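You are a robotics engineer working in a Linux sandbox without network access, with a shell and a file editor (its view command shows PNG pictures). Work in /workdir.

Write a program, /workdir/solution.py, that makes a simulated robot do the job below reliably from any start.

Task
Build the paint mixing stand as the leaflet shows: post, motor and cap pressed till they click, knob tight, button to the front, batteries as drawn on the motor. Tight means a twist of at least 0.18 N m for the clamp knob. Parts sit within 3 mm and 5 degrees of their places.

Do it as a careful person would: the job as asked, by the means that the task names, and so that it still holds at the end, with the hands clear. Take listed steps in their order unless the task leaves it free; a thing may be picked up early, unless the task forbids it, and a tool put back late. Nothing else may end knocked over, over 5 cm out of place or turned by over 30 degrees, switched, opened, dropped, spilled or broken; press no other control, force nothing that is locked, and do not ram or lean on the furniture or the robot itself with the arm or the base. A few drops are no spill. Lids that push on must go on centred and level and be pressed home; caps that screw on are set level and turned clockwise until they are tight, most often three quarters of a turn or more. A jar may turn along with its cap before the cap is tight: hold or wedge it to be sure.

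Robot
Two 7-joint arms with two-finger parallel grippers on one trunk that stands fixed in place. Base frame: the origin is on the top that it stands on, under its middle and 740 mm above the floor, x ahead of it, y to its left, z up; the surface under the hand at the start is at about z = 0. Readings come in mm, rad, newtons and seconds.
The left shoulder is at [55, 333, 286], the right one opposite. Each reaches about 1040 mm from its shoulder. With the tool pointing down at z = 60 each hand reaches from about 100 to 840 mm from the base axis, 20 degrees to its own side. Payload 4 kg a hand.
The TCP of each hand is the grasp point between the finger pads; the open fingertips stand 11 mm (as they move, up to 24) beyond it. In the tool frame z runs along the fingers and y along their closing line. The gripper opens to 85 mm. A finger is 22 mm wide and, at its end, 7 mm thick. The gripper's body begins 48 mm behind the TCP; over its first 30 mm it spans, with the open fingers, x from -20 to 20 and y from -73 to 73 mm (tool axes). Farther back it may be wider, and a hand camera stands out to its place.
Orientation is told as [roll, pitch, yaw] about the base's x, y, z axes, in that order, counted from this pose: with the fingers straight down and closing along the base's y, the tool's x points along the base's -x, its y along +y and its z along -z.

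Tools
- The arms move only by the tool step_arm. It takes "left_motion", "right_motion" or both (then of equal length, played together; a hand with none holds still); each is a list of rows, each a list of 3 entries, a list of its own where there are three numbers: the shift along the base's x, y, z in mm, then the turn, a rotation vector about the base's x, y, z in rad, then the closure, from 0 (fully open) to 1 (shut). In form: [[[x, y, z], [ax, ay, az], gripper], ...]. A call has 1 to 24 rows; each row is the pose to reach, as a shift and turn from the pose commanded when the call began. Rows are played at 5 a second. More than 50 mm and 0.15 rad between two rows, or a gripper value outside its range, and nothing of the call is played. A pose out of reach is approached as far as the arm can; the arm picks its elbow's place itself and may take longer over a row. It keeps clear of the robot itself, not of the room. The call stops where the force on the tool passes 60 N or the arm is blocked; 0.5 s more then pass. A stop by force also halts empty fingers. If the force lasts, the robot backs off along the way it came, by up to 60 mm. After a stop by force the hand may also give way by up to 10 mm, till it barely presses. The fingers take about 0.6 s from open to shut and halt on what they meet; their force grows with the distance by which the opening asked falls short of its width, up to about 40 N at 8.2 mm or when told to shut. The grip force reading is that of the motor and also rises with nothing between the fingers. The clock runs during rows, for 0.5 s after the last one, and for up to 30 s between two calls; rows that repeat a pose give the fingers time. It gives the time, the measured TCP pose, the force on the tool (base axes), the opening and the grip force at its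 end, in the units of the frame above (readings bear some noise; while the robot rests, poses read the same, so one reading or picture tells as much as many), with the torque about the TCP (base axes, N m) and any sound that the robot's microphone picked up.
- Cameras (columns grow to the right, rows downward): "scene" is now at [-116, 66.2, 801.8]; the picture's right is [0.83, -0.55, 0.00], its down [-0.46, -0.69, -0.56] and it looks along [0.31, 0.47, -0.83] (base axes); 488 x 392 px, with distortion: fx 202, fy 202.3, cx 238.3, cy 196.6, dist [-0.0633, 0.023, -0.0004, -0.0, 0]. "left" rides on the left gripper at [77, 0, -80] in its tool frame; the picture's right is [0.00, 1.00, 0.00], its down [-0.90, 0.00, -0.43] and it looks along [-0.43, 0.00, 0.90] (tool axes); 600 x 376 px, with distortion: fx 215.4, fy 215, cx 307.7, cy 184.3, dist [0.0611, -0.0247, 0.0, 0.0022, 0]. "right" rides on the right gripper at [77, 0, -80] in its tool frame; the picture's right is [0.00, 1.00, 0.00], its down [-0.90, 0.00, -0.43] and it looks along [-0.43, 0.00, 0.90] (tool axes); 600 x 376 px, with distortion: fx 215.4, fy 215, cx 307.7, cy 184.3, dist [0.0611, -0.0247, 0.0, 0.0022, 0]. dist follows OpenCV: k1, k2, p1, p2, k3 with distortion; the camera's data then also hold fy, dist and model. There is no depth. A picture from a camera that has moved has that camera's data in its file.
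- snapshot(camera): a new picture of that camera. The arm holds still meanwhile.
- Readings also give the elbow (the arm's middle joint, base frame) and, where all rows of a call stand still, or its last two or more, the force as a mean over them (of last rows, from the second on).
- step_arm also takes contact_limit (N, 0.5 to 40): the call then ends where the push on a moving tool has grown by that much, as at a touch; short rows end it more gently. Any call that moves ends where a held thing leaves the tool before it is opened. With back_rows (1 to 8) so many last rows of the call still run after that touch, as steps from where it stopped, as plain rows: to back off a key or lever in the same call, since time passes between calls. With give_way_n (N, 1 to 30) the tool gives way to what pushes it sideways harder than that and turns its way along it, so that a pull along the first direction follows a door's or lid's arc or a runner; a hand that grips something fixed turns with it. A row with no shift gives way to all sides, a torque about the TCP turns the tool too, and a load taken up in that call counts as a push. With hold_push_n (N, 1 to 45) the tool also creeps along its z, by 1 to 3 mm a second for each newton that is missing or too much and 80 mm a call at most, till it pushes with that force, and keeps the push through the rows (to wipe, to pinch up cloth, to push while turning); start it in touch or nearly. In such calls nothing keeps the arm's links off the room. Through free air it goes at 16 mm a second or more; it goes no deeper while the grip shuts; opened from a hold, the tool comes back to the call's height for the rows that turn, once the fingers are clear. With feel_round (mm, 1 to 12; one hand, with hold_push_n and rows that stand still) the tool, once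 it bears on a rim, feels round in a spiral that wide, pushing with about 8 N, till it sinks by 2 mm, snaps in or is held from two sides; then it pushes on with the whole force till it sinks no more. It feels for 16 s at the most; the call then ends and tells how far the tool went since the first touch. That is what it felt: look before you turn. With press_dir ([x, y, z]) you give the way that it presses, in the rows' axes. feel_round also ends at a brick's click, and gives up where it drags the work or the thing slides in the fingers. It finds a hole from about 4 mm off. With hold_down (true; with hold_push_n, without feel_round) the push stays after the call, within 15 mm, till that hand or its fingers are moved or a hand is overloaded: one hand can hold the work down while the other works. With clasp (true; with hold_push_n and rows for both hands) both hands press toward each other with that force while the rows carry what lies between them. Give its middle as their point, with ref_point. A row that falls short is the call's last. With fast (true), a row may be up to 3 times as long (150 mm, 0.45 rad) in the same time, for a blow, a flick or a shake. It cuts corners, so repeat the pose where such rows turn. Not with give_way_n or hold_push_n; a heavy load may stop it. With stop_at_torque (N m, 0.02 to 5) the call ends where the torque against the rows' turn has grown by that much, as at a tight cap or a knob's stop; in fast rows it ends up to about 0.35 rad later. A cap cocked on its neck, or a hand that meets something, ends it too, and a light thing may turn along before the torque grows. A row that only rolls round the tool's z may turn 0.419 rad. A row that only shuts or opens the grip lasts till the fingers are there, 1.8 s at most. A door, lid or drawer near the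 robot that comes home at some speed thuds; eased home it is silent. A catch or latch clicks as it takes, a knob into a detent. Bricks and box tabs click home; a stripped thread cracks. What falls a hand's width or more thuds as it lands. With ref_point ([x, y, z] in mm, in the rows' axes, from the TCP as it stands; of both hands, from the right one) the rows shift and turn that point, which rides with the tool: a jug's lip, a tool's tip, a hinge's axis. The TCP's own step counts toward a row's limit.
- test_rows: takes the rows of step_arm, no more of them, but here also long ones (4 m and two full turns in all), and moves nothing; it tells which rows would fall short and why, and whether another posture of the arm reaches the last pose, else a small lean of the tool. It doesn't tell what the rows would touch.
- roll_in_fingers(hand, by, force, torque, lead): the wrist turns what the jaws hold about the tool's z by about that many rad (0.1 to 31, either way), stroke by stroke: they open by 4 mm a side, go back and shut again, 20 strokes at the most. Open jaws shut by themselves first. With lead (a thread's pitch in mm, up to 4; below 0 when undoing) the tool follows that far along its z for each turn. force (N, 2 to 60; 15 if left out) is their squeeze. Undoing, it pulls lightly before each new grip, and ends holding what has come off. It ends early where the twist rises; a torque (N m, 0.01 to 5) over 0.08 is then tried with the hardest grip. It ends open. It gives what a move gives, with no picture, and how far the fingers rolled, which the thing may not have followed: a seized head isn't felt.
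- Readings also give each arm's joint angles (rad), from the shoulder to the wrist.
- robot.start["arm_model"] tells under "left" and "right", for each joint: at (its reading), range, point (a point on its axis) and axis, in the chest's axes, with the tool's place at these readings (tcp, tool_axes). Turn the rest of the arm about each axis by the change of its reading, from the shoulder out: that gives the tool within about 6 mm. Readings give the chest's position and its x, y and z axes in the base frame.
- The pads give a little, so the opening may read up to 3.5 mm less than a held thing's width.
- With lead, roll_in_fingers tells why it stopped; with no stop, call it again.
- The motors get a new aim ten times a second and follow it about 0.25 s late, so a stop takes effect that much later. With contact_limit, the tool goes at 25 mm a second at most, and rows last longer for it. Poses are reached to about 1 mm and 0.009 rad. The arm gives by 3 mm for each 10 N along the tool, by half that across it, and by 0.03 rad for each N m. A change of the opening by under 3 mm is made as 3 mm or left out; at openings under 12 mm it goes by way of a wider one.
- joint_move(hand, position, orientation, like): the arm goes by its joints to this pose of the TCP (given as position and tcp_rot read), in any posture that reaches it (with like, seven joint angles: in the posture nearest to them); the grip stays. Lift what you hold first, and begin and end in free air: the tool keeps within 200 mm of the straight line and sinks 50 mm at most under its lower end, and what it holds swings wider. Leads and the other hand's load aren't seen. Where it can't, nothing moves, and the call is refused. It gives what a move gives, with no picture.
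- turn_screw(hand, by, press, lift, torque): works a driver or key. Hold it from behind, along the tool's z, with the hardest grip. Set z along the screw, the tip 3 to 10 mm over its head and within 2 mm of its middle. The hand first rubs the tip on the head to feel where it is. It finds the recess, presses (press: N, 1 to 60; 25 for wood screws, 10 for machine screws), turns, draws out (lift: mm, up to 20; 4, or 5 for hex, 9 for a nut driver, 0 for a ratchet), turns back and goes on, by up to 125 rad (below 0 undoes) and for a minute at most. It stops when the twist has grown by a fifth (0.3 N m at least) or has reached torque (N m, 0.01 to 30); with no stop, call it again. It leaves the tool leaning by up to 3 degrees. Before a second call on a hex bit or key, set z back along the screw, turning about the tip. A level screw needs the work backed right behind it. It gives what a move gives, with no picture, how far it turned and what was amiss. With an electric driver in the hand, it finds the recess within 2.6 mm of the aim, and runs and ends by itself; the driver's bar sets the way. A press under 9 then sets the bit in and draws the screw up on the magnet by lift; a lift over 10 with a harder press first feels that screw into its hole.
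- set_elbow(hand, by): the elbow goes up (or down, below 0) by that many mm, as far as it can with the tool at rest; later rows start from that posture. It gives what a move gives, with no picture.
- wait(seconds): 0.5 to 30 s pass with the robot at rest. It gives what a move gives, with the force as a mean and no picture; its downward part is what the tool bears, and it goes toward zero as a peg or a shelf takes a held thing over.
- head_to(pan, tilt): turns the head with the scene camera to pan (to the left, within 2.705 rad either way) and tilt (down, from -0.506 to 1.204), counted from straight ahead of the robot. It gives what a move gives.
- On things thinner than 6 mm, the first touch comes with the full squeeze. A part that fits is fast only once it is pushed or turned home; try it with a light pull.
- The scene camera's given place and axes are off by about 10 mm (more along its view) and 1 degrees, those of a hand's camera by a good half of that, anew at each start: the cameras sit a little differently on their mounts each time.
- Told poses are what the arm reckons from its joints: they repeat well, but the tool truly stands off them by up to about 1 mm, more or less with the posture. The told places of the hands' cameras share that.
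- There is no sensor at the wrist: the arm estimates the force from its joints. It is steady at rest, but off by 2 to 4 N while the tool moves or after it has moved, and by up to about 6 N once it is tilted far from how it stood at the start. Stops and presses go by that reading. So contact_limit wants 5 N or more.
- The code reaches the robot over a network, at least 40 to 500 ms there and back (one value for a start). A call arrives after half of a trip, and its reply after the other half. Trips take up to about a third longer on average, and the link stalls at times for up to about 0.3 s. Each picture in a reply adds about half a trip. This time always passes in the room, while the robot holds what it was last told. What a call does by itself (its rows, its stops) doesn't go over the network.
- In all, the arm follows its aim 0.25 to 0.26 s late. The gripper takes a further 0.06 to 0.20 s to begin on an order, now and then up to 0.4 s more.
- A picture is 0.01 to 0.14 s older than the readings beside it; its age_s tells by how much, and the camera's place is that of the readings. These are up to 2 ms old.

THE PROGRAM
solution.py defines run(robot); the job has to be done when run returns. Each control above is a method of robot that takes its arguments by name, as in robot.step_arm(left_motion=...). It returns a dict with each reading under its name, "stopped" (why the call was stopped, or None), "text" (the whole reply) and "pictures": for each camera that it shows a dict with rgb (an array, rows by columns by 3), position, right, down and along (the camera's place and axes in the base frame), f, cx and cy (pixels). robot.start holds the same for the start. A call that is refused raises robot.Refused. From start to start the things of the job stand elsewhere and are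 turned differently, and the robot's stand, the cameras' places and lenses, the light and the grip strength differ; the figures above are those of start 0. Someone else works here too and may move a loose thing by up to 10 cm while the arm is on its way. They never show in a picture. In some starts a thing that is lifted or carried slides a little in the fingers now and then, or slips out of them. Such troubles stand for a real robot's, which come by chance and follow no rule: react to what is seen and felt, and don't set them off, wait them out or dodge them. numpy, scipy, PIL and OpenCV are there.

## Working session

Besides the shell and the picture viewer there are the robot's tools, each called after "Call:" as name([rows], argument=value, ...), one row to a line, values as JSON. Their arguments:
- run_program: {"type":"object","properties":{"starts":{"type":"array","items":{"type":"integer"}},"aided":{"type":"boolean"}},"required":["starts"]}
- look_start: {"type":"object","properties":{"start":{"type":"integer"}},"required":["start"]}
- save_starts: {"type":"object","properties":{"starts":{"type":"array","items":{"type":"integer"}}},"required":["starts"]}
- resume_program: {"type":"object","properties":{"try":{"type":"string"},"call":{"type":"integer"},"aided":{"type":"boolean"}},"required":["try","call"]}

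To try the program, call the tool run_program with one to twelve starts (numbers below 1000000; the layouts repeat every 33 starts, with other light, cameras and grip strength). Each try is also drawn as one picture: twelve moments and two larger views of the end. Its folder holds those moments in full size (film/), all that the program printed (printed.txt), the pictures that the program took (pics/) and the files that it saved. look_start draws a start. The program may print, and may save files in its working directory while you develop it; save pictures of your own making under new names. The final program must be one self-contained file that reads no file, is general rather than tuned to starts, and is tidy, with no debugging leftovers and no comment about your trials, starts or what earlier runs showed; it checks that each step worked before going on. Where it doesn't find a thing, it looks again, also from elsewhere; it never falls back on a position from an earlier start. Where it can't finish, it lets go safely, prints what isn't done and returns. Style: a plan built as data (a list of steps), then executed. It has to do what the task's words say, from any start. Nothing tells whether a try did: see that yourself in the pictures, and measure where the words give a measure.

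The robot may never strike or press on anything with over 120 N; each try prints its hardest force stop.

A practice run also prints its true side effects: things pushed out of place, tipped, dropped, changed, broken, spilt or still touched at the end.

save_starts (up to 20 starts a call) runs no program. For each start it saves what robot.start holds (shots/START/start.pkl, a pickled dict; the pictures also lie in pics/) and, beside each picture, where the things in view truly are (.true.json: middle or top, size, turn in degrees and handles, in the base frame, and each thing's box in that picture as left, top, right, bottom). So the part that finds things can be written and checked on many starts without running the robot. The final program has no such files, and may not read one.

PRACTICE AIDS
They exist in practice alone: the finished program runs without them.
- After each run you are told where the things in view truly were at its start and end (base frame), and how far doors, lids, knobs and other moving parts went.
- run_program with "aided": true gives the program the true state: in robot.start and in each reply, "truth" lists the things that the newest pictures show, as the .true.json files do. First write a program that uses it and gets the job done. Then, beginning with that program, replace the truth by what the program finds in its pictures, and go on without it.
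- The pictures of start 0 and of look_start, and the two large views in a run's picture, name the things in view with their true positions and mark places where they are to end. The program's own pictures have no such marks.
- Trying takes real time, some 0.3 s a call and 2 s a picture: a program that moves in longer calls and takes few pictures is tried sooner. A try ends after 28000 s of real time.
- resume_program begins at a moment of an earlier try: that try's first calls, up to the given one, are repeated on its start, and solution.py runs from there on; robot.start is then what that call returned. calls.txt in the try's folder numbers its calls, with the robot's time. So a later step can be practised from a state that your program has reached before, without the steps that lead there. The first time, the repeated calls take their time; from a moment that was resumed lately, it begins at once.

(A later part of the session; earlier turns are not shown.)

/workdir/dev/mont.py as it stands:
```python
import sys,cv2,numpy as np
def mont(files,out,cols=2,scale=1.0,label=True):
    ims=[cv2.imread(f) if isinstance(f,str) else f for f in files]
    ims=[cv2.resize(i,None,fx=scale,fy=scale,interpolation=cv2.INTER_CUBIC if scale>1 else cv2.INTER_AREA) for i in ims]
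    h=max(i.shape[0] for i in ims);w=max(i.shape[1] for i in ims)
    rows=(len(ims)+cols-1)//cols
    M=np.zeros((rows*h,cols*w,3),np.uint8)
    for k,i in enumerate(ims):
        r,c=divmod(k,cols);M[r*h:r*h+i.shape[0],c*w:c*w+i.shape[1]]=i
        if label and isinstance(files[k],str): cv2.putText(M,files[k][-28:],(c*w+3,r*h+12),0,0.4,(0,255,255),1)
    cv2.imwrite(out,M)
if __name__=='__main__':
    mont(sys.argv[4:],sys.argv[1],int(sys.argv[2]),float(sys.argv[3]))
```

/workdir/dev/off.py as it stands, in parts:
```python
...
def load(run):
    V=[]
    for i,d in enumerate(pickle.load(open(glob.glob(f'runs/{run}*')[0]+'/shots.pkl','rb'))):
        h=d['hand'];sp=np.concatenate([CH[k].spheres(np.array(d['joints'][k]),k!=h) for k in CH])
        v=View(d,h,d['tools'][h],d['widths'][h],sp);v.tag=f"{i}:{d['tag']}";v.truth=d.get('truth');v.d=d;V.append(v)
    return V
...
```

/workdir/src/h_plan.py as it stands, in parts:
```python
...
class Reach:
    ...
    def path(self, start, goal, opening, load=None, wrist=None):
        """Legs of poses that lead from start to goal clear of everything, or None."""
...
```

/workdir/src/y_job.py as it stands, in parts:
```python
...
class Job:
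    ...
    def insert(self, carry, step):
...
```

```bash
cd /workdir; grep -v joint_move runs/014_start22/printed.txt | sed -e 's/ q \[.*\] \[/ [/' -e 's/the force on the tool changed.*/touch/' -e 's/  */ /g' | tail -n +9 | cut -c1-210 | head -150; grep -c joint_move runs/014_start22/printed.txt
```

```text
post [('left', 0, 0, np.float64(3.2))]
 [19] SEE post 0.76 mid [400.7 282.43 68.02] yaw 143.5 lean 0.1 moved [-0.63 0.1 -0.06] [ 0.01 0.03 -0.01] TRUE [402.0, 283.0, 68.0] -126.0 0 [0.0, 136.0]
 [20] SEE post 0.67 mid [400.67 282.54 68.05] yaw 143.5 lean 0.1 moved [-0.03 0.12 0.03] [-0.01 0.01 -0.03] TRUE [402.0, 283.0, 68.0] -126.0 0 [0.0, 136.0]
#66 t156 step_arm l 3 {'contact_limit': 9} [401.1 282.5 135.9] [ 0.2 -0.3 143.2] F [0.5 1.5 1.2] w 28.4 0.2 []
 [21] HELD post 0.71 mid [400.58 282.24 99.37] yaw 143.3 lean 0.3 moved [ 0.37 -0.38 1.14] [ 0.09 -0.17 0.1 ] TRUE [401.0, 283.0, 98.0] -126.0 0 [30.0, 166.0]
 [22] HELD post 0.71 mid [294.95 185.14 151.55] yaw 90.1 lean 0.6 moved [-0.03 -0.04 0.07] [ 0.06 -0. -0.04] TRUE [296.0, 185.0, 150.0] -180.0 1 [82.0, 218.0]
 [22] SEE base 0.74 mid [294.79 125.26 23.8 ] yaw -90.1 lean 0.4 moved [-0.12 0.47 -0.07] [-0.01 -0.1 -0.09] TRUE [295.0, 124.0, 24.0] -90.0 0 [0.0, 48.0]
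 [23] HELD post 0.70 mid [294.29 184.88 121.93] yaw 89.9 lean 0.5 moved [ 0.08 -0.06 0.19] [ 0.1 -0.05 -0.12] TRUE [295.0, 185.0, 120.0] -180.0 1 [53.0, 188.0]
 [23] SEE base 0.75 mid [294.38 125.12 23.78] yaw -90.3 lean 0.5 moved [-0.41 -0.15 -0.02] [-0. -0.06 -0.19] TRUE [295.0, 124.0, 24.0] -90.0 0 [0.0, 48.0]
#76 t169 step_arm l 10 {'contact_limit': 6} [294.3 185.8 155. ] [-0.3 0. 90. ] F [-0.3 -0.1 -0.5] w 13.9 44.5 ["stopped in row 10 (left hand): touch
 proud 2.7283949767354727 off [ 0.4 -0.19]
 [24] HELD post 0.70 mid [294.21 184.13 88.38] yaw 89.9 lean 1.1 moved [-0.38 -1.05 -0.06] [-1.21 0.41 -0.05] TRUE [295.0, 185.0, 87.0] -180.0 0 [19.0, 155.0]
#78 t173 step_arm l 15 {'hold_push_n': 22} [294.5 185.3 153.4] [-0.5 0.4 89.9] F [-4.2 0.5 19. ] w 13.9 44.8 ['heard: snap']
 proud 1.051396049728794 off [ 0.7 -0.34]
 [25] HELD post 0.71 mid [294.43 183.21 86.76] yaw 89.8 lean 1.7 moved [-0.25 0.05 -0.03] [-0.22 0.28 -0.03] TRUE [295.0, 185.0, 86.0] -180.0 0 [18.0, 154.0]
 [26] SEE post 0.76 mid [294.26 183.6 87.26] yaw 89.8 lean 1.3 moved [-0.17 0.39 0.5 ] [ 0.49 -0.01 -0. ] TRUE [295.0, 185.0, 86.0] -180.0 0 [18.0, 154.0]
CHECKPOINT beaker 82
beaker [('left', 0, 0, np.float64(3.3))]
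 [27] SEE beaker 0.75 mid [399.17 130.39 39.33] yaw -128.9 lean 0.1 moved [-1.06 0.28 0.2 ] [-0. -0.01 0.81] TRUE [400.0, 130.0, 39.0] 86.0 0 [0.0, 78.0]
 [28] SEE beaker 0.70 mid [398.92 130.12 39.73] yaw -128.0 lean 0.1 moved [-0.25 -0.28 0.4 ] [-0.02 -0.02 0.89] TRUE [400.0, 130.0, 39.0] 86.0 0 [0.0, 78.0]
#87 t185 step_arm l 3 {'contact_limit': 9} [398.9 130.3 72.4] [ -0.2 -0.1 -128. ] F [-0.7 0.1 0. ] w 71.2 0.1 []
 [29] HELD beaker 0.69 mid [399.04 130.14 68.97] yaw -128.2 lean 1.2 moved [ 0.18 -0.19 -0.5 ] [-0.89 0.59 -0.22] TRUE [400.0, 130.0, 69.0] 86.0 0 [30.0, 108.0]
 [30] HELD beaker 0.77 mid [293.68 85.01 100.28] yaw 44.2 lean 0.4 moved [ 0. -0.01 0.01] [ 0.05 0.07 -0.53] TRUE [294.0, 84.0, 100.0] -101.0 1 [60.0, 140.0]
 [30] SEE base 0.71 mid [295. 125.71 24.06] yaw -90.9 lean 0.5 moved [0.61 0.59 0.28] [ 0.02 -0.02 -0.59] TRUE [295.0, 124.0, 24.0] -90.0 0 [0.0, 48.0]
 [31] HELD beaker 0.74 mid [294.27 86.27 70.68] yaw 44.2 lean 0.7 moved [-0.03 -0.02 -0. ] [-0.01 0.02 -0.08] TRUE [295.0, 85.0, 71.0] -101.0 1 [31.0, 110.0]
 [31] SEE base 0.67 mid [295.14 125.44 24.01] yaw -90.8 lean 0.5 moved [ 0.15 -0.27 -0.05] [ 0.04 -0.01 0.03] TRUE [295.0, 124.0, 24.0] -90.0 0 [0.0, 48.0]
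#101 t211 step_arm l 5 {'contact_limit': 6} [294.8 85.2 90.7] [-0.8 0.6 45. ] F [-0.1 1.1 1.1] w 57.1 10.4 ["stopped in row 5 (left hand): touch
 proud 0.4532708114103201 off [ 0.31 -0.57]
 [32] HELD beaker 0.77 mid [294.81 85.15 57.55] yaw 44.1 lean 0.8 moved [0.09 0.33 0.08] [ 0.41 -0.01 -0.04] TRUE [295.0, 84.0, 57.0] -101.0 1 [18.0, 97.0]
 [33] SEE beaker 0.80 mid [294.01 85.21 58.58] yaw 44.1 lean 0.7 moved [-0.8 0.06 1.03] [0.09 0.19 0.04] TRUE [295.0, 84.0, 57.0] -101.0 0 [18.0, 96.0]
CHECKPOINT arm 105
arm [('right', 15, 15, np.float64(3.0))]
 [34] SEE arm 0.82 mid [134.34 184.27 10.26] yaw -94.7 lean 0.1 moved [ 0.66 -0.65 0.17] [-0.02 0.01 0.16] TRUE [134.0, 185.0, 10.0] -95.0 0 [0.0, 20.0]
 [35] SEE arm 0.85 mid [134.39 184.61 10.04] yaw -94.7 lean 0.1 moved [ 0.05 0.35 -0.22] [-0. 0. -0.03] TRUE [134.0, 185.0, 10.0] -95.0 0 [0.0, 20.0]
#115 t239 step_arm r 3 {'contact_limit': 9} [134. 178.6 28.6] [ 0.4 15. -95. ] F [-1.5 -1.4 -0.2] w 56.4 0.0 []
 [36] HELD arm 0.83 mid [135.17 185.3 41.05] yaw -94.5 lean 1.1 moved [0.48 0.49 0.7 ] [ 0.84 -0.37 0.03] TRUE [134.0, 186.0, 40.0] -95.0 0 [30.0, 50.0]
 [37] HELD arm 0.79 mid [293.8 135.6 199.49] yaw -90.6 lean 0.9 moved [-0.06 0.27 -0.38] [-0.96 0.03 0.06] TRUE [293.0, 136.0, 199.0] -91.0 1 [188.0, 210.0]
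 [37] SEE base 0.90 mid [294.08 125.44 24. ] yaw -90.8 lean 0.5 moved [-1.06 0.01 -0.02] [-0. 0. 0.03] TRUE [295.0, 124.0, 24.0] -90.0 0 [0.0, 48.0]
 [38] HELD arm 0.82 mid [293.17 135.26 170.5 ] yaw -90.7 lean 0.9 moved [ 0.07 -0.13 0.11] [ 0.34 -0.07 -0.07] TRUE [293.0, 135.0, 170.0] -91.0 0 [159.0, 180.0]
 [38] SEE base 0.71 mid [294.95 125.3 24.11] yaw -91.0 lean 0.5 moved [ 0.87 -0.14 0.11] [ 0. -0. -0.18] TRUE [295.0, 124.0, 24.0] -90.0 0 [0.0, 48.0]
#125 t253 step_arm r 9 {'contact_limit': 6} [293.8 128.1 156.7] [ 0.2 14.9 -91. ] F [0. 0.5 0.5] w 42.0 44.5 ["stopped in row 9 (right hand): touch
 proud 0.5959115263950423 off [ 0.34 -0.62]
 [39] HELD arm 0.82 mid [294.32 134.4 139.15] yaw -90.9 lean 0.7 moved [-0.11 -0.07 0.19] [0.45 0.07 0.07] TRUE [294.0, 135.0, 138.0] -91.0 0 [128.0, 149.0]
 [40] SEE arm 0.84 mid [294.8 133.93 136.03] yaw -89.8 lean 2.9 moved [ 0.47 -0.47 -3.12] [ 2.2 -0.21 1.17] TRUE [295.0, 134.0, 136.0] -90.0 3 [122.0, 151.0]
CHECKPOINT knob 129
knob [('left', 0, 1, np.float64(3.1))]
 [41] SEE knob 0.66 mid [348.6 368.97 9.42] yaw 58.2 lean 0.0 moved [-0.51 0.36 0.04] [-0. -0. 0.04] TRUE [349.0, 369.0, 10.0] -92.0 0 [0.0, 19.0]
 [42] SEE knob 0.60 mid [348.76 369.07 9.52] yaw 58.3 lean 0.0 moved [0.16 0.09 0.1 ] [-0. 0. 0.05] TRUE [349.0, 369.0, 10.0] -92.0 0 [0.0, 19.0]
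#137 t276 step_arm l 3 {'contact_limit': 9} [348.9 368.5 30.1] [-0.2 -0.1 58.3] F [-0.3 0.8 -1.7] w 44.4 0.1 []
 [43] HELD knob 0.54 mid [348.71 368.26 39.77] yaw 58.2 lean 0.4 moved [ 0.03 -0.45 0.33] [-0.44 0.17 -0.02] TRUE [349.0, 369.0, 39.0] -92.0 0 [30.0, 49.0]
 [44] HELD knob 0.60 mid [293.92 184.9 200.49] yaw 44.8 lean 1.4 moved [-0.21 -0.41 0.51] [-0.29 0.27 -0.03] TRUE [295.0, 185.0, 200.0] -105.0 1 [190.0, 210.0]
 [44] SEE post 0.72 mid [293.8 183.66 87.28] yaw 89.8 lean 1.3 moved [-0.46 0.07 0.02] [-0. 0. 0.04] TRUE [295.0, 185.0, 86.0] -180.0 0 [18.0, 154.0]
 [45] HELD knob 0.55 mid [294.01 184.81 171.35] yaw 44.6 lean 1.4 moved [-0.1 -0.02 0.17] [-0.14 0.2 -0.04] TRUE [295.0, 185.0, 170.0] -105.0 1 [161.0, 180.0]
 [45] SEE post 0.72 mid [293.49 184.15 87.33] yaw 89.7 lean 1.2 moved [-0.3 0.49 0.05] [ 0.04 0.06 -0.12] TRUE [295.0, 185.0, 86.0] -180.0 0 [18.0, 154.0]
#147 t288 step_arm l 5 {'contact_limit': 6} [294. 185.7 178.7] [-0.9 -0.1 44.7] F [-0.1 -0.2 0.3] w 30.4 43.9 ["stopped in row 5 (left hand): touch
 proud -0.16425825943133532 off [ 0.38 -1. ]
 [46] HELD knob 0.46 mid [293.8 184.52 159.1 ] yaw 44.5 lean 1.4 moved [-0.06 -0.09 0.15] [ 0.04 -0.02 -0.05] TRUE [295.0, 185.0, 158.0] -106.0 0 [148.0, 167.0]
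#149 t292 step_arm l 15 {'hold_push_n': 5} [294.1 185.8 178.7] [-0.9 -0.1 44.7] F [-1.4 -1.7 5. ] w 30.4 44.8 []
 proud -0.018575256893370806 off [ 0.41 -1.01]
 [47] HELD knob 0.48 mid [293.84 184.58 159.2 ] yaw 44.5 lean 1.5 moved [-0.06 -0.04 0.1 ] [-0.11 0.14 -0.06] TRUE [295.0, 185.0, 158.0] -106.0 0 [148.0, 167.0]
#151 t336 roll_in_fingers l {'by': 8, 'force': 20, 'torque': 0.35, 'lead': 1.0} [293.9 185.3 176.8] [ -1.2 1.3 126.6] F [0.2 0.4 0.9] w 45.2 0.0 ['fingers rolled: 7.994', 'strokes: 4']
#152 t372 roll_in_fingers l {'by': 8, 'force': 20, 'torque': 0.35, 'lead': 1.0} [294.1 185.7 175.9] [-1.7 -1.2 28. ] F [-0.5 -0.4 -1.4] w 45.2 0.1 ['fingers rolled: 7.994', 'strokes: 4']
#153 t417 roll_in_fingers l {'by': 8, 'force': 20, 'torque': 0.35, 'lead': 1.0} [294.2 186.8 175.2] [ -1.8 1.4 109.7] F [-0.3 -0.8 -0.2] w 45.2 0.0 ['fingers rolled: 7.994', 'strokes: 4']
#154 t455 roll_in_fingers l {'by': 8, 'force': 20, 'torque': 0.35, 'lead': 1.0} [294.2 185.9 174. ] [-1.2 -2.1 11.5] F [ 0.4 1.4 -0.4] w 45.2 0.0 ['fingers rolled: 7.994', 'strokes: 4']
#155 t496 roll_in_fingers l {'by': 8, 'force': 20, 'torque': 0.35, 'lead': 1.0} [293.8 185.9 174.2] [-2.1 1.2 97.7] F [ 1.1 -0.3 -0.7] w 46.1 0.1 ['fingers rolled: 5.655', 'strokes: 5', 'stopped: the twist at t
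 [48] SEE knob 0.65 mid [294.6 185.09 152.81] yaw 97.4 lean 3.2 moved [-0.48 0.52 -1.94] [-0.14 0.2 -0.04] TRUE [295.0, 185.0, 152.0] -122.0 0 [142.0, 161.0]
CHECKPOINT whisk 158
whisk [('right', 12, 11, np.float64(2.5))]
 [49] SEE whisk 0.82 mid [ 327.53 -136.55 101.47] yaw -57.5 lean 0.0 moved [0.85 0.05 0.07] [-0. 0. -0.17] TRUE [327.0, -137.0, 101.0] -102.0 0 [30.0, 172.0]
 [50] SEE whisk 0.70 mid [ 327.2 -136.57 101.52] yaw -57.6 lean 0.0 moved [-0.32 -0.02 0.04] [-0. -0.01 -0.07] TRUE [327.0, -137.0, 101.0] -102.0 0 [30.0, 172.0]
#167 t521 step_arm r 3 {'contact_limit': 9} [ 324.5 -133.3 178.4] [ 0.3 -11.7 -57.6] F [-0.7 -1.7 1.1] w 37.6 0.1 []
 [51] HELD whisk 0.66 mid [ 326.96 -135.33 231.73] yaw -57.5 lean 1.1 moved [-0.43 1.58 -0.22] [0.87 0.43 0.05] TRUE [327.0, -137.0, 231.0] -102.0 0 [159.0, 302.0]
 [52] HELD whisk 0.67 mid [295.83 86.42 250.3 ] yaw -29.9 lean 2.9 moved [ 0.6 -0. -0.05] [-0.23 -0.67 -0.07] TRUE [296.0, 85.0, 249.0] -74.0 2 [178.0, 321.0]
 [52] SEE arm 0.77 mid [295.51 134.34 136.26] yaw -89.7 lean 2.8 moved [0.72 0.41 0.23] [-0.02 0.06 0.04] TRUE [295.0, 135.0, 138.0] -91.0 0 [128.0, 149.0]
 [53] HELD whisk 0.65 mid [298.11 85.66 221.27] yaw -30.0 lean 3.0 moved [ 2.04 -1.28 -0.38] [-1.13 -1.82 -0.06] TRUE [296.0, 86.0, 221.0] -74.0 3 [149.0, 292.0]
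 [53] SEE arm 0.71 mid [295.61 134.42 136.53] yaw -89.7 lean 2.8 moved [0.1 0.08 0.27] [-0.02 0.07 0.02] TRUE [295.0, 135.0, 138.0] -91.0 0 [128.0, 149.0]
#177 t536 step_arm r 16 {'contact_limit': 6} [292.4 84. 234.1] [ 2.7 -9.1 -30.1] F [-0.8 -0.4 -0.2] w 22.8 44.7 []
#178 t540 step_arm r 16 {'contact_limit': 6} [291. 85.5 179.2] [ 2.8 -9.1 -30.1] F [-1. -0.2 0.1] w 22.8 44.3 ["stopped in row 16 (right hand): touch
 proud 4.575715753474469 off [-1.14 1.08]
 [54] HELD whisk 0.66 mid [298.03 86.48 101.67] yaw -29.6 lean 3.3 moved [ 2.89 -1.73 -0.37] [-1.51 -2.3 -0.01] TRUE [295.0, 86.0, 102.0] -74.0 2 [30.0, 173.0]
 [55] SEE whisk 0.78 mid [297.44 86.38 101.63] yaw -29.6 lean 3.1 moved [-0.59 -0.1 -0.04] [-0.58 -0.09 -0.05] TRUE [295.0, 85.0, 101.0] -74.0 0 [30.0, 172.0]
CHECKPOINT motor 182
motor [('right', 0, 3, np.float64(3.2))]
 [56] SEE motor 0.73 mid [244.63 280.9 50.87] yaw -85.7 lean 0.1 moved [-0.21 -0.14 -0.22] [ 0.01 -0.04 0.52] TRUE [244.0, 281.0, 51.0] -85.0 0 [0.0, 102.0]
 [57] SEE motor 0.81 mid [244.41 280.8 50.41] yaw -85.3 lean 0.2 moved [-0.22 -0.11 -0.46] [ 0.03 -0.09 0.44] TRUE [244.0, 281.0, 51.0] -85.0 0 [0.0, 102.0]
#187 t552 step_arm r 3 {'contact_limit': 9} [244.5 280.7 91.5] [ 0.2 0.2 -175.3] F [-0.4 -0.2 0.2] w 56.4 0.1 []
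 [58] HELD motor 0.84 mid [244.59 280.26 79.28] yaw -85.4 lean 1.1 moved [-0.57 -0.57 -1.31] [-0.26 -0.9 -0.09] TRUE [245.0, 281.0, 81.0] -85.0 0 [30.0, 132.0]
 [59] HELD motor 0.84 mid [295.19 82.2 253.16] yaw -89.5 lean 2.8 moved [-0.44 0.02 -0.85] [ 0.01 -0.32 0.02] TRUE [295.0, 82.0, 255.0] -89.0 3 [203.0, 308.0]
 [59] SEE arm 0.77 mid [294.77 134.36 136.47] yaw -91.1 lean 2.8 moved [-0.83 -0.06 -0.06] [-0.01 -0.03 -1.38] TRUE [295.0, 135.0, 138.0] -91.0 0 [128.0, 149.0]
 [60] HELD motor 0.83 mid [294.12 82.92 225.29] yaw -91.0 lean 3.1 moved [ 0.51 -0.02 0.61] [-0.05 -0.11 0.1 ] TRUE [294.0, 83.0, 227.0] -91.0 3 [175.0, 280.0]
 [60] SEE arm 0.81 mid [294.32 134.15 136.31] yaw -91.6 lean 2.8 moved [-0.45 -0.21 -0.16] [-0.02 -0.02 -0.46] TRUE [295.0, 135.0, 138.0] -91.0 0 [128.0, 149.0]
#197 t565 step_arm r 10 {'contact_limit': 6} [293.7 79.3 240.5] [ -3.1 -0.5 178.5] F [-1. -1.2 -0.3] w 42.0 44.3 ["stopped in row 9 (right hand): touch
 proud 8.64813056482086 off [ 0.27 -0.98]
 [61] HELD motor 0.86 mid [292.66 81.14 197.6 ] yaw -91.5 lean 2.8 moved [-0.15 0.02 0.02] [0.03 0.22 0.05] TRUE [293.0, 81.0, 199.0] -92.0 3 [147.0, 252.0]
#199 t569 step_arm r 15 {'hold_push_n': 22} [293.6 84.1 233.8] [ -2.3 -0.1 178.4] F [-1.9 3.5 21.5] w 42.3 44.9 ['heard: snap']
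 proud 1.966260290723767 off [0.19 3.82]
 [62] HELD motor 0.81 mid [292.99 84.25 191.64] yaw -92.1 lean 1.3 moved [ 0.14 -1.08 0.77] [-1.1 -0.01 -0.59] TRUE [293.0, 85.0, 193.0] -92.0 0 [142.0, 244.0]
 [63] SEE motor 0.86 mid [293.27 85.29 190.92] yaw -91.7 lean 0.9 moved [ 0.27 1.04 -0.73] [-0.86 0.1 0.36] TRUE [293.0, 85.0, 194.0] -92.0 0 [143.0, 245.0]
CHECKPOINT left_battery 203
left battery [('left', 15, 14, np.float64(3.0))]
 [64] SEE battery 0.88 mid [315.9 281.28 25.11] yaw -171.8 lean 0.0 moved [-0.32 0.11 -0.03] [ 0. 0. -0.04] TRUE [316.0, 281.0, 25.0] -168.0 0 [0.0, 50.0]
 [65] SEE battery 0.87 mid [315.52 281.38 25.1 ] yaw -171.8 lean 0.0 moved [-0.39 0.09 -0.01] [ 0.01 0. -0.04] TRUE [316.0, 281.0, 25.0] -168.0 0 [0.0, 50.0]
#210 t589 step_arm l 3 {'contact_limit': 9} [321.4 282.6 65.2] [ 0. -15.1 -171.8] F [ 0.1 0.7 -0.4] w 27.5 0.0 []
 [66] HELD battery 0.88 mid [315.17 280.68 55.99] yaw -171.9 lean 0.7 moved [-0.26 -0.57 0.28] [-0.21 -0.84 -0.08] TRUE [316.0, 281.0, 56.0] -168.0 1 [31.0, 81.0]
 [67] HELD battery 0.83 mid [292.6 94.48 301.7 ] yaw -136.5 lean 1.5 moved [-0.08 -0.01 -0.3 ] [ 0.44 -0.48 -0.04] TRUE [294.0, 95.0, 302.0] -132.0 1 [277.0, 327.0]
 [67] SEE motor 0.72 mid [292.81 84.33 190.94] yaw -91.8 lean 0.9 moved [-0.46 -0.96 0.02] [ 0.05 0.08 -0.11] TRUE [293.0, 85.0, 194.0] -92.0 0 [143.0, 245.0]
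 [68] HELD battery 0.86 mid [292.79 93.37 272.98] yaw -136.5 lean 1.0 moved [-0.07 -0.07 -0.09] [ 0.14 -0.14 0.02] TRUE [294.0, 94.0, 273.0] -132.0 1 [248.0, 299.0]
 [68] SEE motor 0.79 mid [292.9 84.34 191.15] yaw -91.7 lean 0.8 moved [0.09 0. 0.21] [0.1 0.05 0.11] TRUE [293.0, 85.0, 194.0] -92.0 0 [143.0, 245.0]
#220 t603 step_arm l 11 {'contact_limit': 6} [297.4 98.9 273.2] [ 0.3 -15.8 -136.5] F [1.9 1.9 0.2] w 13.9 44.4 []
 proud -2.1604974611222474 off [0.07 0.33]
 [69] HELD battery 0.79 mid [293.09 93.76 232.9 ] yaw -136.5 lean 2.5 moved [ 0.3 0.18 -0.08] [ 1.08 -1.18 0.01] TRUE [294.0, 94.0, 233.0] -132.0 1 [208.0, 259.0]
 [70] SEE battery 0.74 mid [294.16 94.09 231.91] yaw -136.5 lean 1.8 moved [ 1.07 0.33 -0.99] [-0.36 0.67 0.02] TRUE [294.0, 93.0, 232.0] -133.0 0 [207.0, 257.0]
CHECKPOINT right_battery 224
right battery [('right', 30, 30, np.float64(2.4))]
 [71] SEE battery 0.90 mid [336.83 -86.2 30.52] yaw -41.0 lean 180.0 moved [-0.66 -0.48 -0.01] [ 0. -0. 0.01] TRUE [338.0, -86.0, 31.0] -102.0 180 [6.0, 56.0]
 [72] SEE battery 0.00 mid [336.83 -86.2 30.52] yaw -41.0 lean 180.0 moved [0. 0. 0.] [-0. 0. 0.] TRUE [338.0, -86.0, 31.0] -102.0 180 [6.0, 56.0]
#232 t624 step_arm r 3 {'contact_limit': 9} [327.1 -77.3 71. ] [ 0.2 30.1 139.4] F [-1.7 -1.8 0. ] w 27.5 0.0 []
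 [73] HELD battery 0.78 mid [337.56 -85.71 71.41] yaw -40.8 lean 180.0 moved [0.15 0.04 0.02] [ 0.14 -0.01 -0.05] TRUE [338.0, -86.0, 72.0] -102.0 179 [46.0, 97.0]
 [74] HELD battery 0.84 mid [291.83 75.07 299.79] yaw 88.3 lean 178.8 moved [-0.06 -0.37 -0.1 ] [ 1.17 0.11 -0.1 ] TRUE [292.0, 76.0, 301.0] 27.0 180 [276.0, 326.0]
 [74] SEE motor 0.48 mid [292.61 84.43 191.14] yaw -91.7 lean 0.8 moved [-0.29 0.1 -0. ] [-0. -0. 0.02] TRUE [293.0, 85.0, 194.0] -92.0 0 [143.0, 245.0]
 [75] HELD battery 0.87 mid [292.23 75.51 271.19] yaw 88.3 lean 178.7 moved [0.09 0.09 0.03] [ 0.44 0.09 -0.13] TRUE [292.0, 76.0, 272.0] 27.0 179 [247.0, 297.0]
 [75] SEE motor 0.63 mid [292.42 84.79 191.15] yaw -91.7 lean 0.8 moved [-0.19 0.36 0.01] [-0. -0. 0.01] TRUE [293.0, 85.0, 194.0] -92.0 0 [143.0, 245.0]
#244 t642 step_arm r 10 {'contact_limit': 6} [291.9 63.8 272.8] [ 1.5 28.6 -91. ] F [ 2.9 1.7 -0.7] w 13.9 44.8 []
 proud -1.4056463185994517 off [ 1.37 -0.16]
 [76] HELD battery 0.94 mid [293.32 75.57 232.03] yaw 87.9 lean 179.0 moved [0.23 0.04 0.01] [ 0.01 -0.04 -0.06] TRUE [293.0, 77.0, 232.0] 27.0 179 [207.0, 258.0]
 [77] SEE battery 0.85 mid [294.55 76.18 232.33] yaw 87.9 lean 179.5 moved [1.24 0.6 0.3 ] [-0.27 0.55 -0. ] TRUE [294.0, 77.0, 232.0] 26.0 180 [207.0, 257.0]
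CHECKPOINT cap 248
cap [('left', 0, 1, np.float64(2.1))]
 [78] SEE cap 0.77 mid [130.24 -82.88 12.29] yaw 111.8 lean 0.0 moved [-0.37 0.04 0.13] [ 0.01 -0. -1.04] TRUE [131.0, -83.0, 12.0] 113.0 0 [0.0, 25.0]
 [79] SEE cap 0.81 mid [130.53 -82.25 11.95] yaw 112.5 lean 0.0 moved [ 0.29 0.64 -0.34] [-0.02 0.01 0.75] TRUE [131.0, -83.0, 12.0] 113.0 0 [0.0, 25.0]
#257 t669 step_arm l 3 {'contact_limit': 9} [130.5 -82. 31.3] [ 0.2 -0.1 112.8] F [0.7 0.7 0. ] w 40.5 0.2 []
 [80] HELD cap 0.81 mid [130.7 -82.11 42.29] yaw 113.0 lean 0.2 moved [-0.23 -0.08 0.17] [ 0.05 -0.03 0.18] TRUE [131.0, -83.0, 43.0] 113.0 0 [30.0, 55.0]
 [81] HELD cap 0.81 mid [291.82 84.26 306.33] yaw 88.2 lean 1.4 moved [-0.01 -0.55 0.95] [-1.11 -0.01 -0.11] TRUE [293.0, 84.0, 306.0] 88.0 1 [293.0, 318.0]
 [81] SEE motor 0.76 mid [292.72 86.31 191.25] yaw -91.7 lean 0.8 moved [0.3 1.52 0.1 ] [-0.05 0.01 -0.03] TRUE [293.0, 85.0, 194.0] -92.0 0 [143.0, 245.0]
 [82] HELD cap 0.76 mid [291.89 86.02 275.89] yaw 88.3 lean 0.9 moved [-0. -0.25 0.26] [-0.19 -0.03 0. ] TRUE [293.0, 86.0, 275.0] 88.0 1 [262.0, 288.0]
 [82] SEE motor 0.80 mid [293.67 86.63 191.27] yaw -91.5 lean 0.7 moved [0.95 0.32 0.02] [-0.05 0.06 0.25] TRUE [293.0, 85.0, 194.0] -92.0 0 [143.0, 245.0]
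#267 t682 step_arm l 9 {'contact_limit': 6} [293.6 86.6 276.5] [-0.7 -1.3 88.6] F [-1.7 -0.1 1.2] w 26.4 45.2 ["stopped in row 7 (left hand): touch
 proud 11.76515379783126 off [ 0.61 -0.4 ]
 [83] HELD cap 0.69 mid [293.61 86.02 258.29] yaw 88.7 lean 0.9 moved [ 0.01 -0.21 0.21] [-0.25 -0.05 0.07] TRUE [294.0, 86.0, 257.0] 89.0 2 [244.0, 270.0]
#269 t685 step_arm l 15 {'hold_push_n': 22} [294. 86.3 275.5] [-0.6 -0.3 88.5] F [-3.5 4.2 22.4] w 26.4 45.1 []
 proud 10.972120921889086 off [ 1. -0.83]
 [84] HELD cap 0.75 mid [294.11 85.97 256.29] yaw 88.4 lean 2.2 moved [ 0.15 0.58 -1.01] [ 3.22 -0.13 -0.28] TRUE [295.0, 86.0, 257.0] 88.0 1 [244.0, 269.0]
 [85] SEE cap 0.75 mid [293.12 85.52 250.66] yaw 88.2 lean 1.2 moved [-0.99 -0.46 -5.63] [-1.16 -0.06 -0.2 ] TRUE [294.0, 85.0, 250.0] 89.0 0 [238.0, 262.0]
26
```

View /workdir/runs/014_start22/film.png

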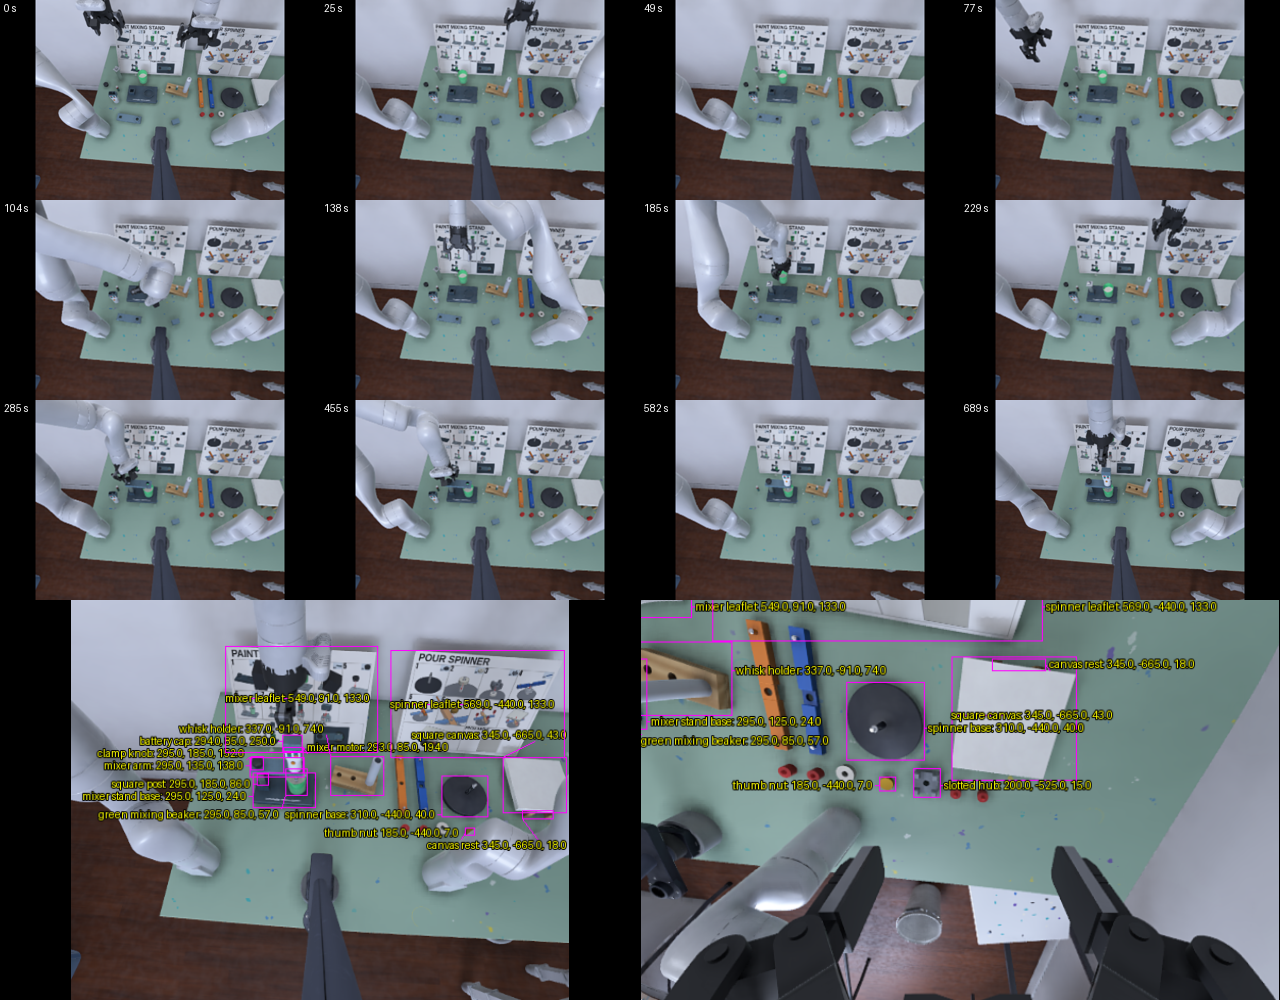

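```bash
cd /workdir && python - <<'E'
import sys,pickle,cv2,numpy as np
sys.path.insert(0,'dev')
from mont import mont
ims=[]
for run,idx in (('014_start22',[51,52,53,55,59,60,68,70,77,82,84,85]),('014_start13',[51,52,53])):
    S=pickle.load(open(f'runs/{run}/shots.pkl','rb'))
    for i in idx:
        im=S[i]['rgb'][110:330,245:370,::-1][::-1,::-1]
        im=cv2.resize((255*(im/255.)**.75).astype(np.uint8),None,fx=2.9,fy=2.9,interpolation=cv2.INTER_CUBIC);cv2.putText(im,str(i),(3,14),0,0.5,(0,255,255),1);ims.append(im)
mont(ims,'dev/m.png',5)
E
```

```text
(no output)
```

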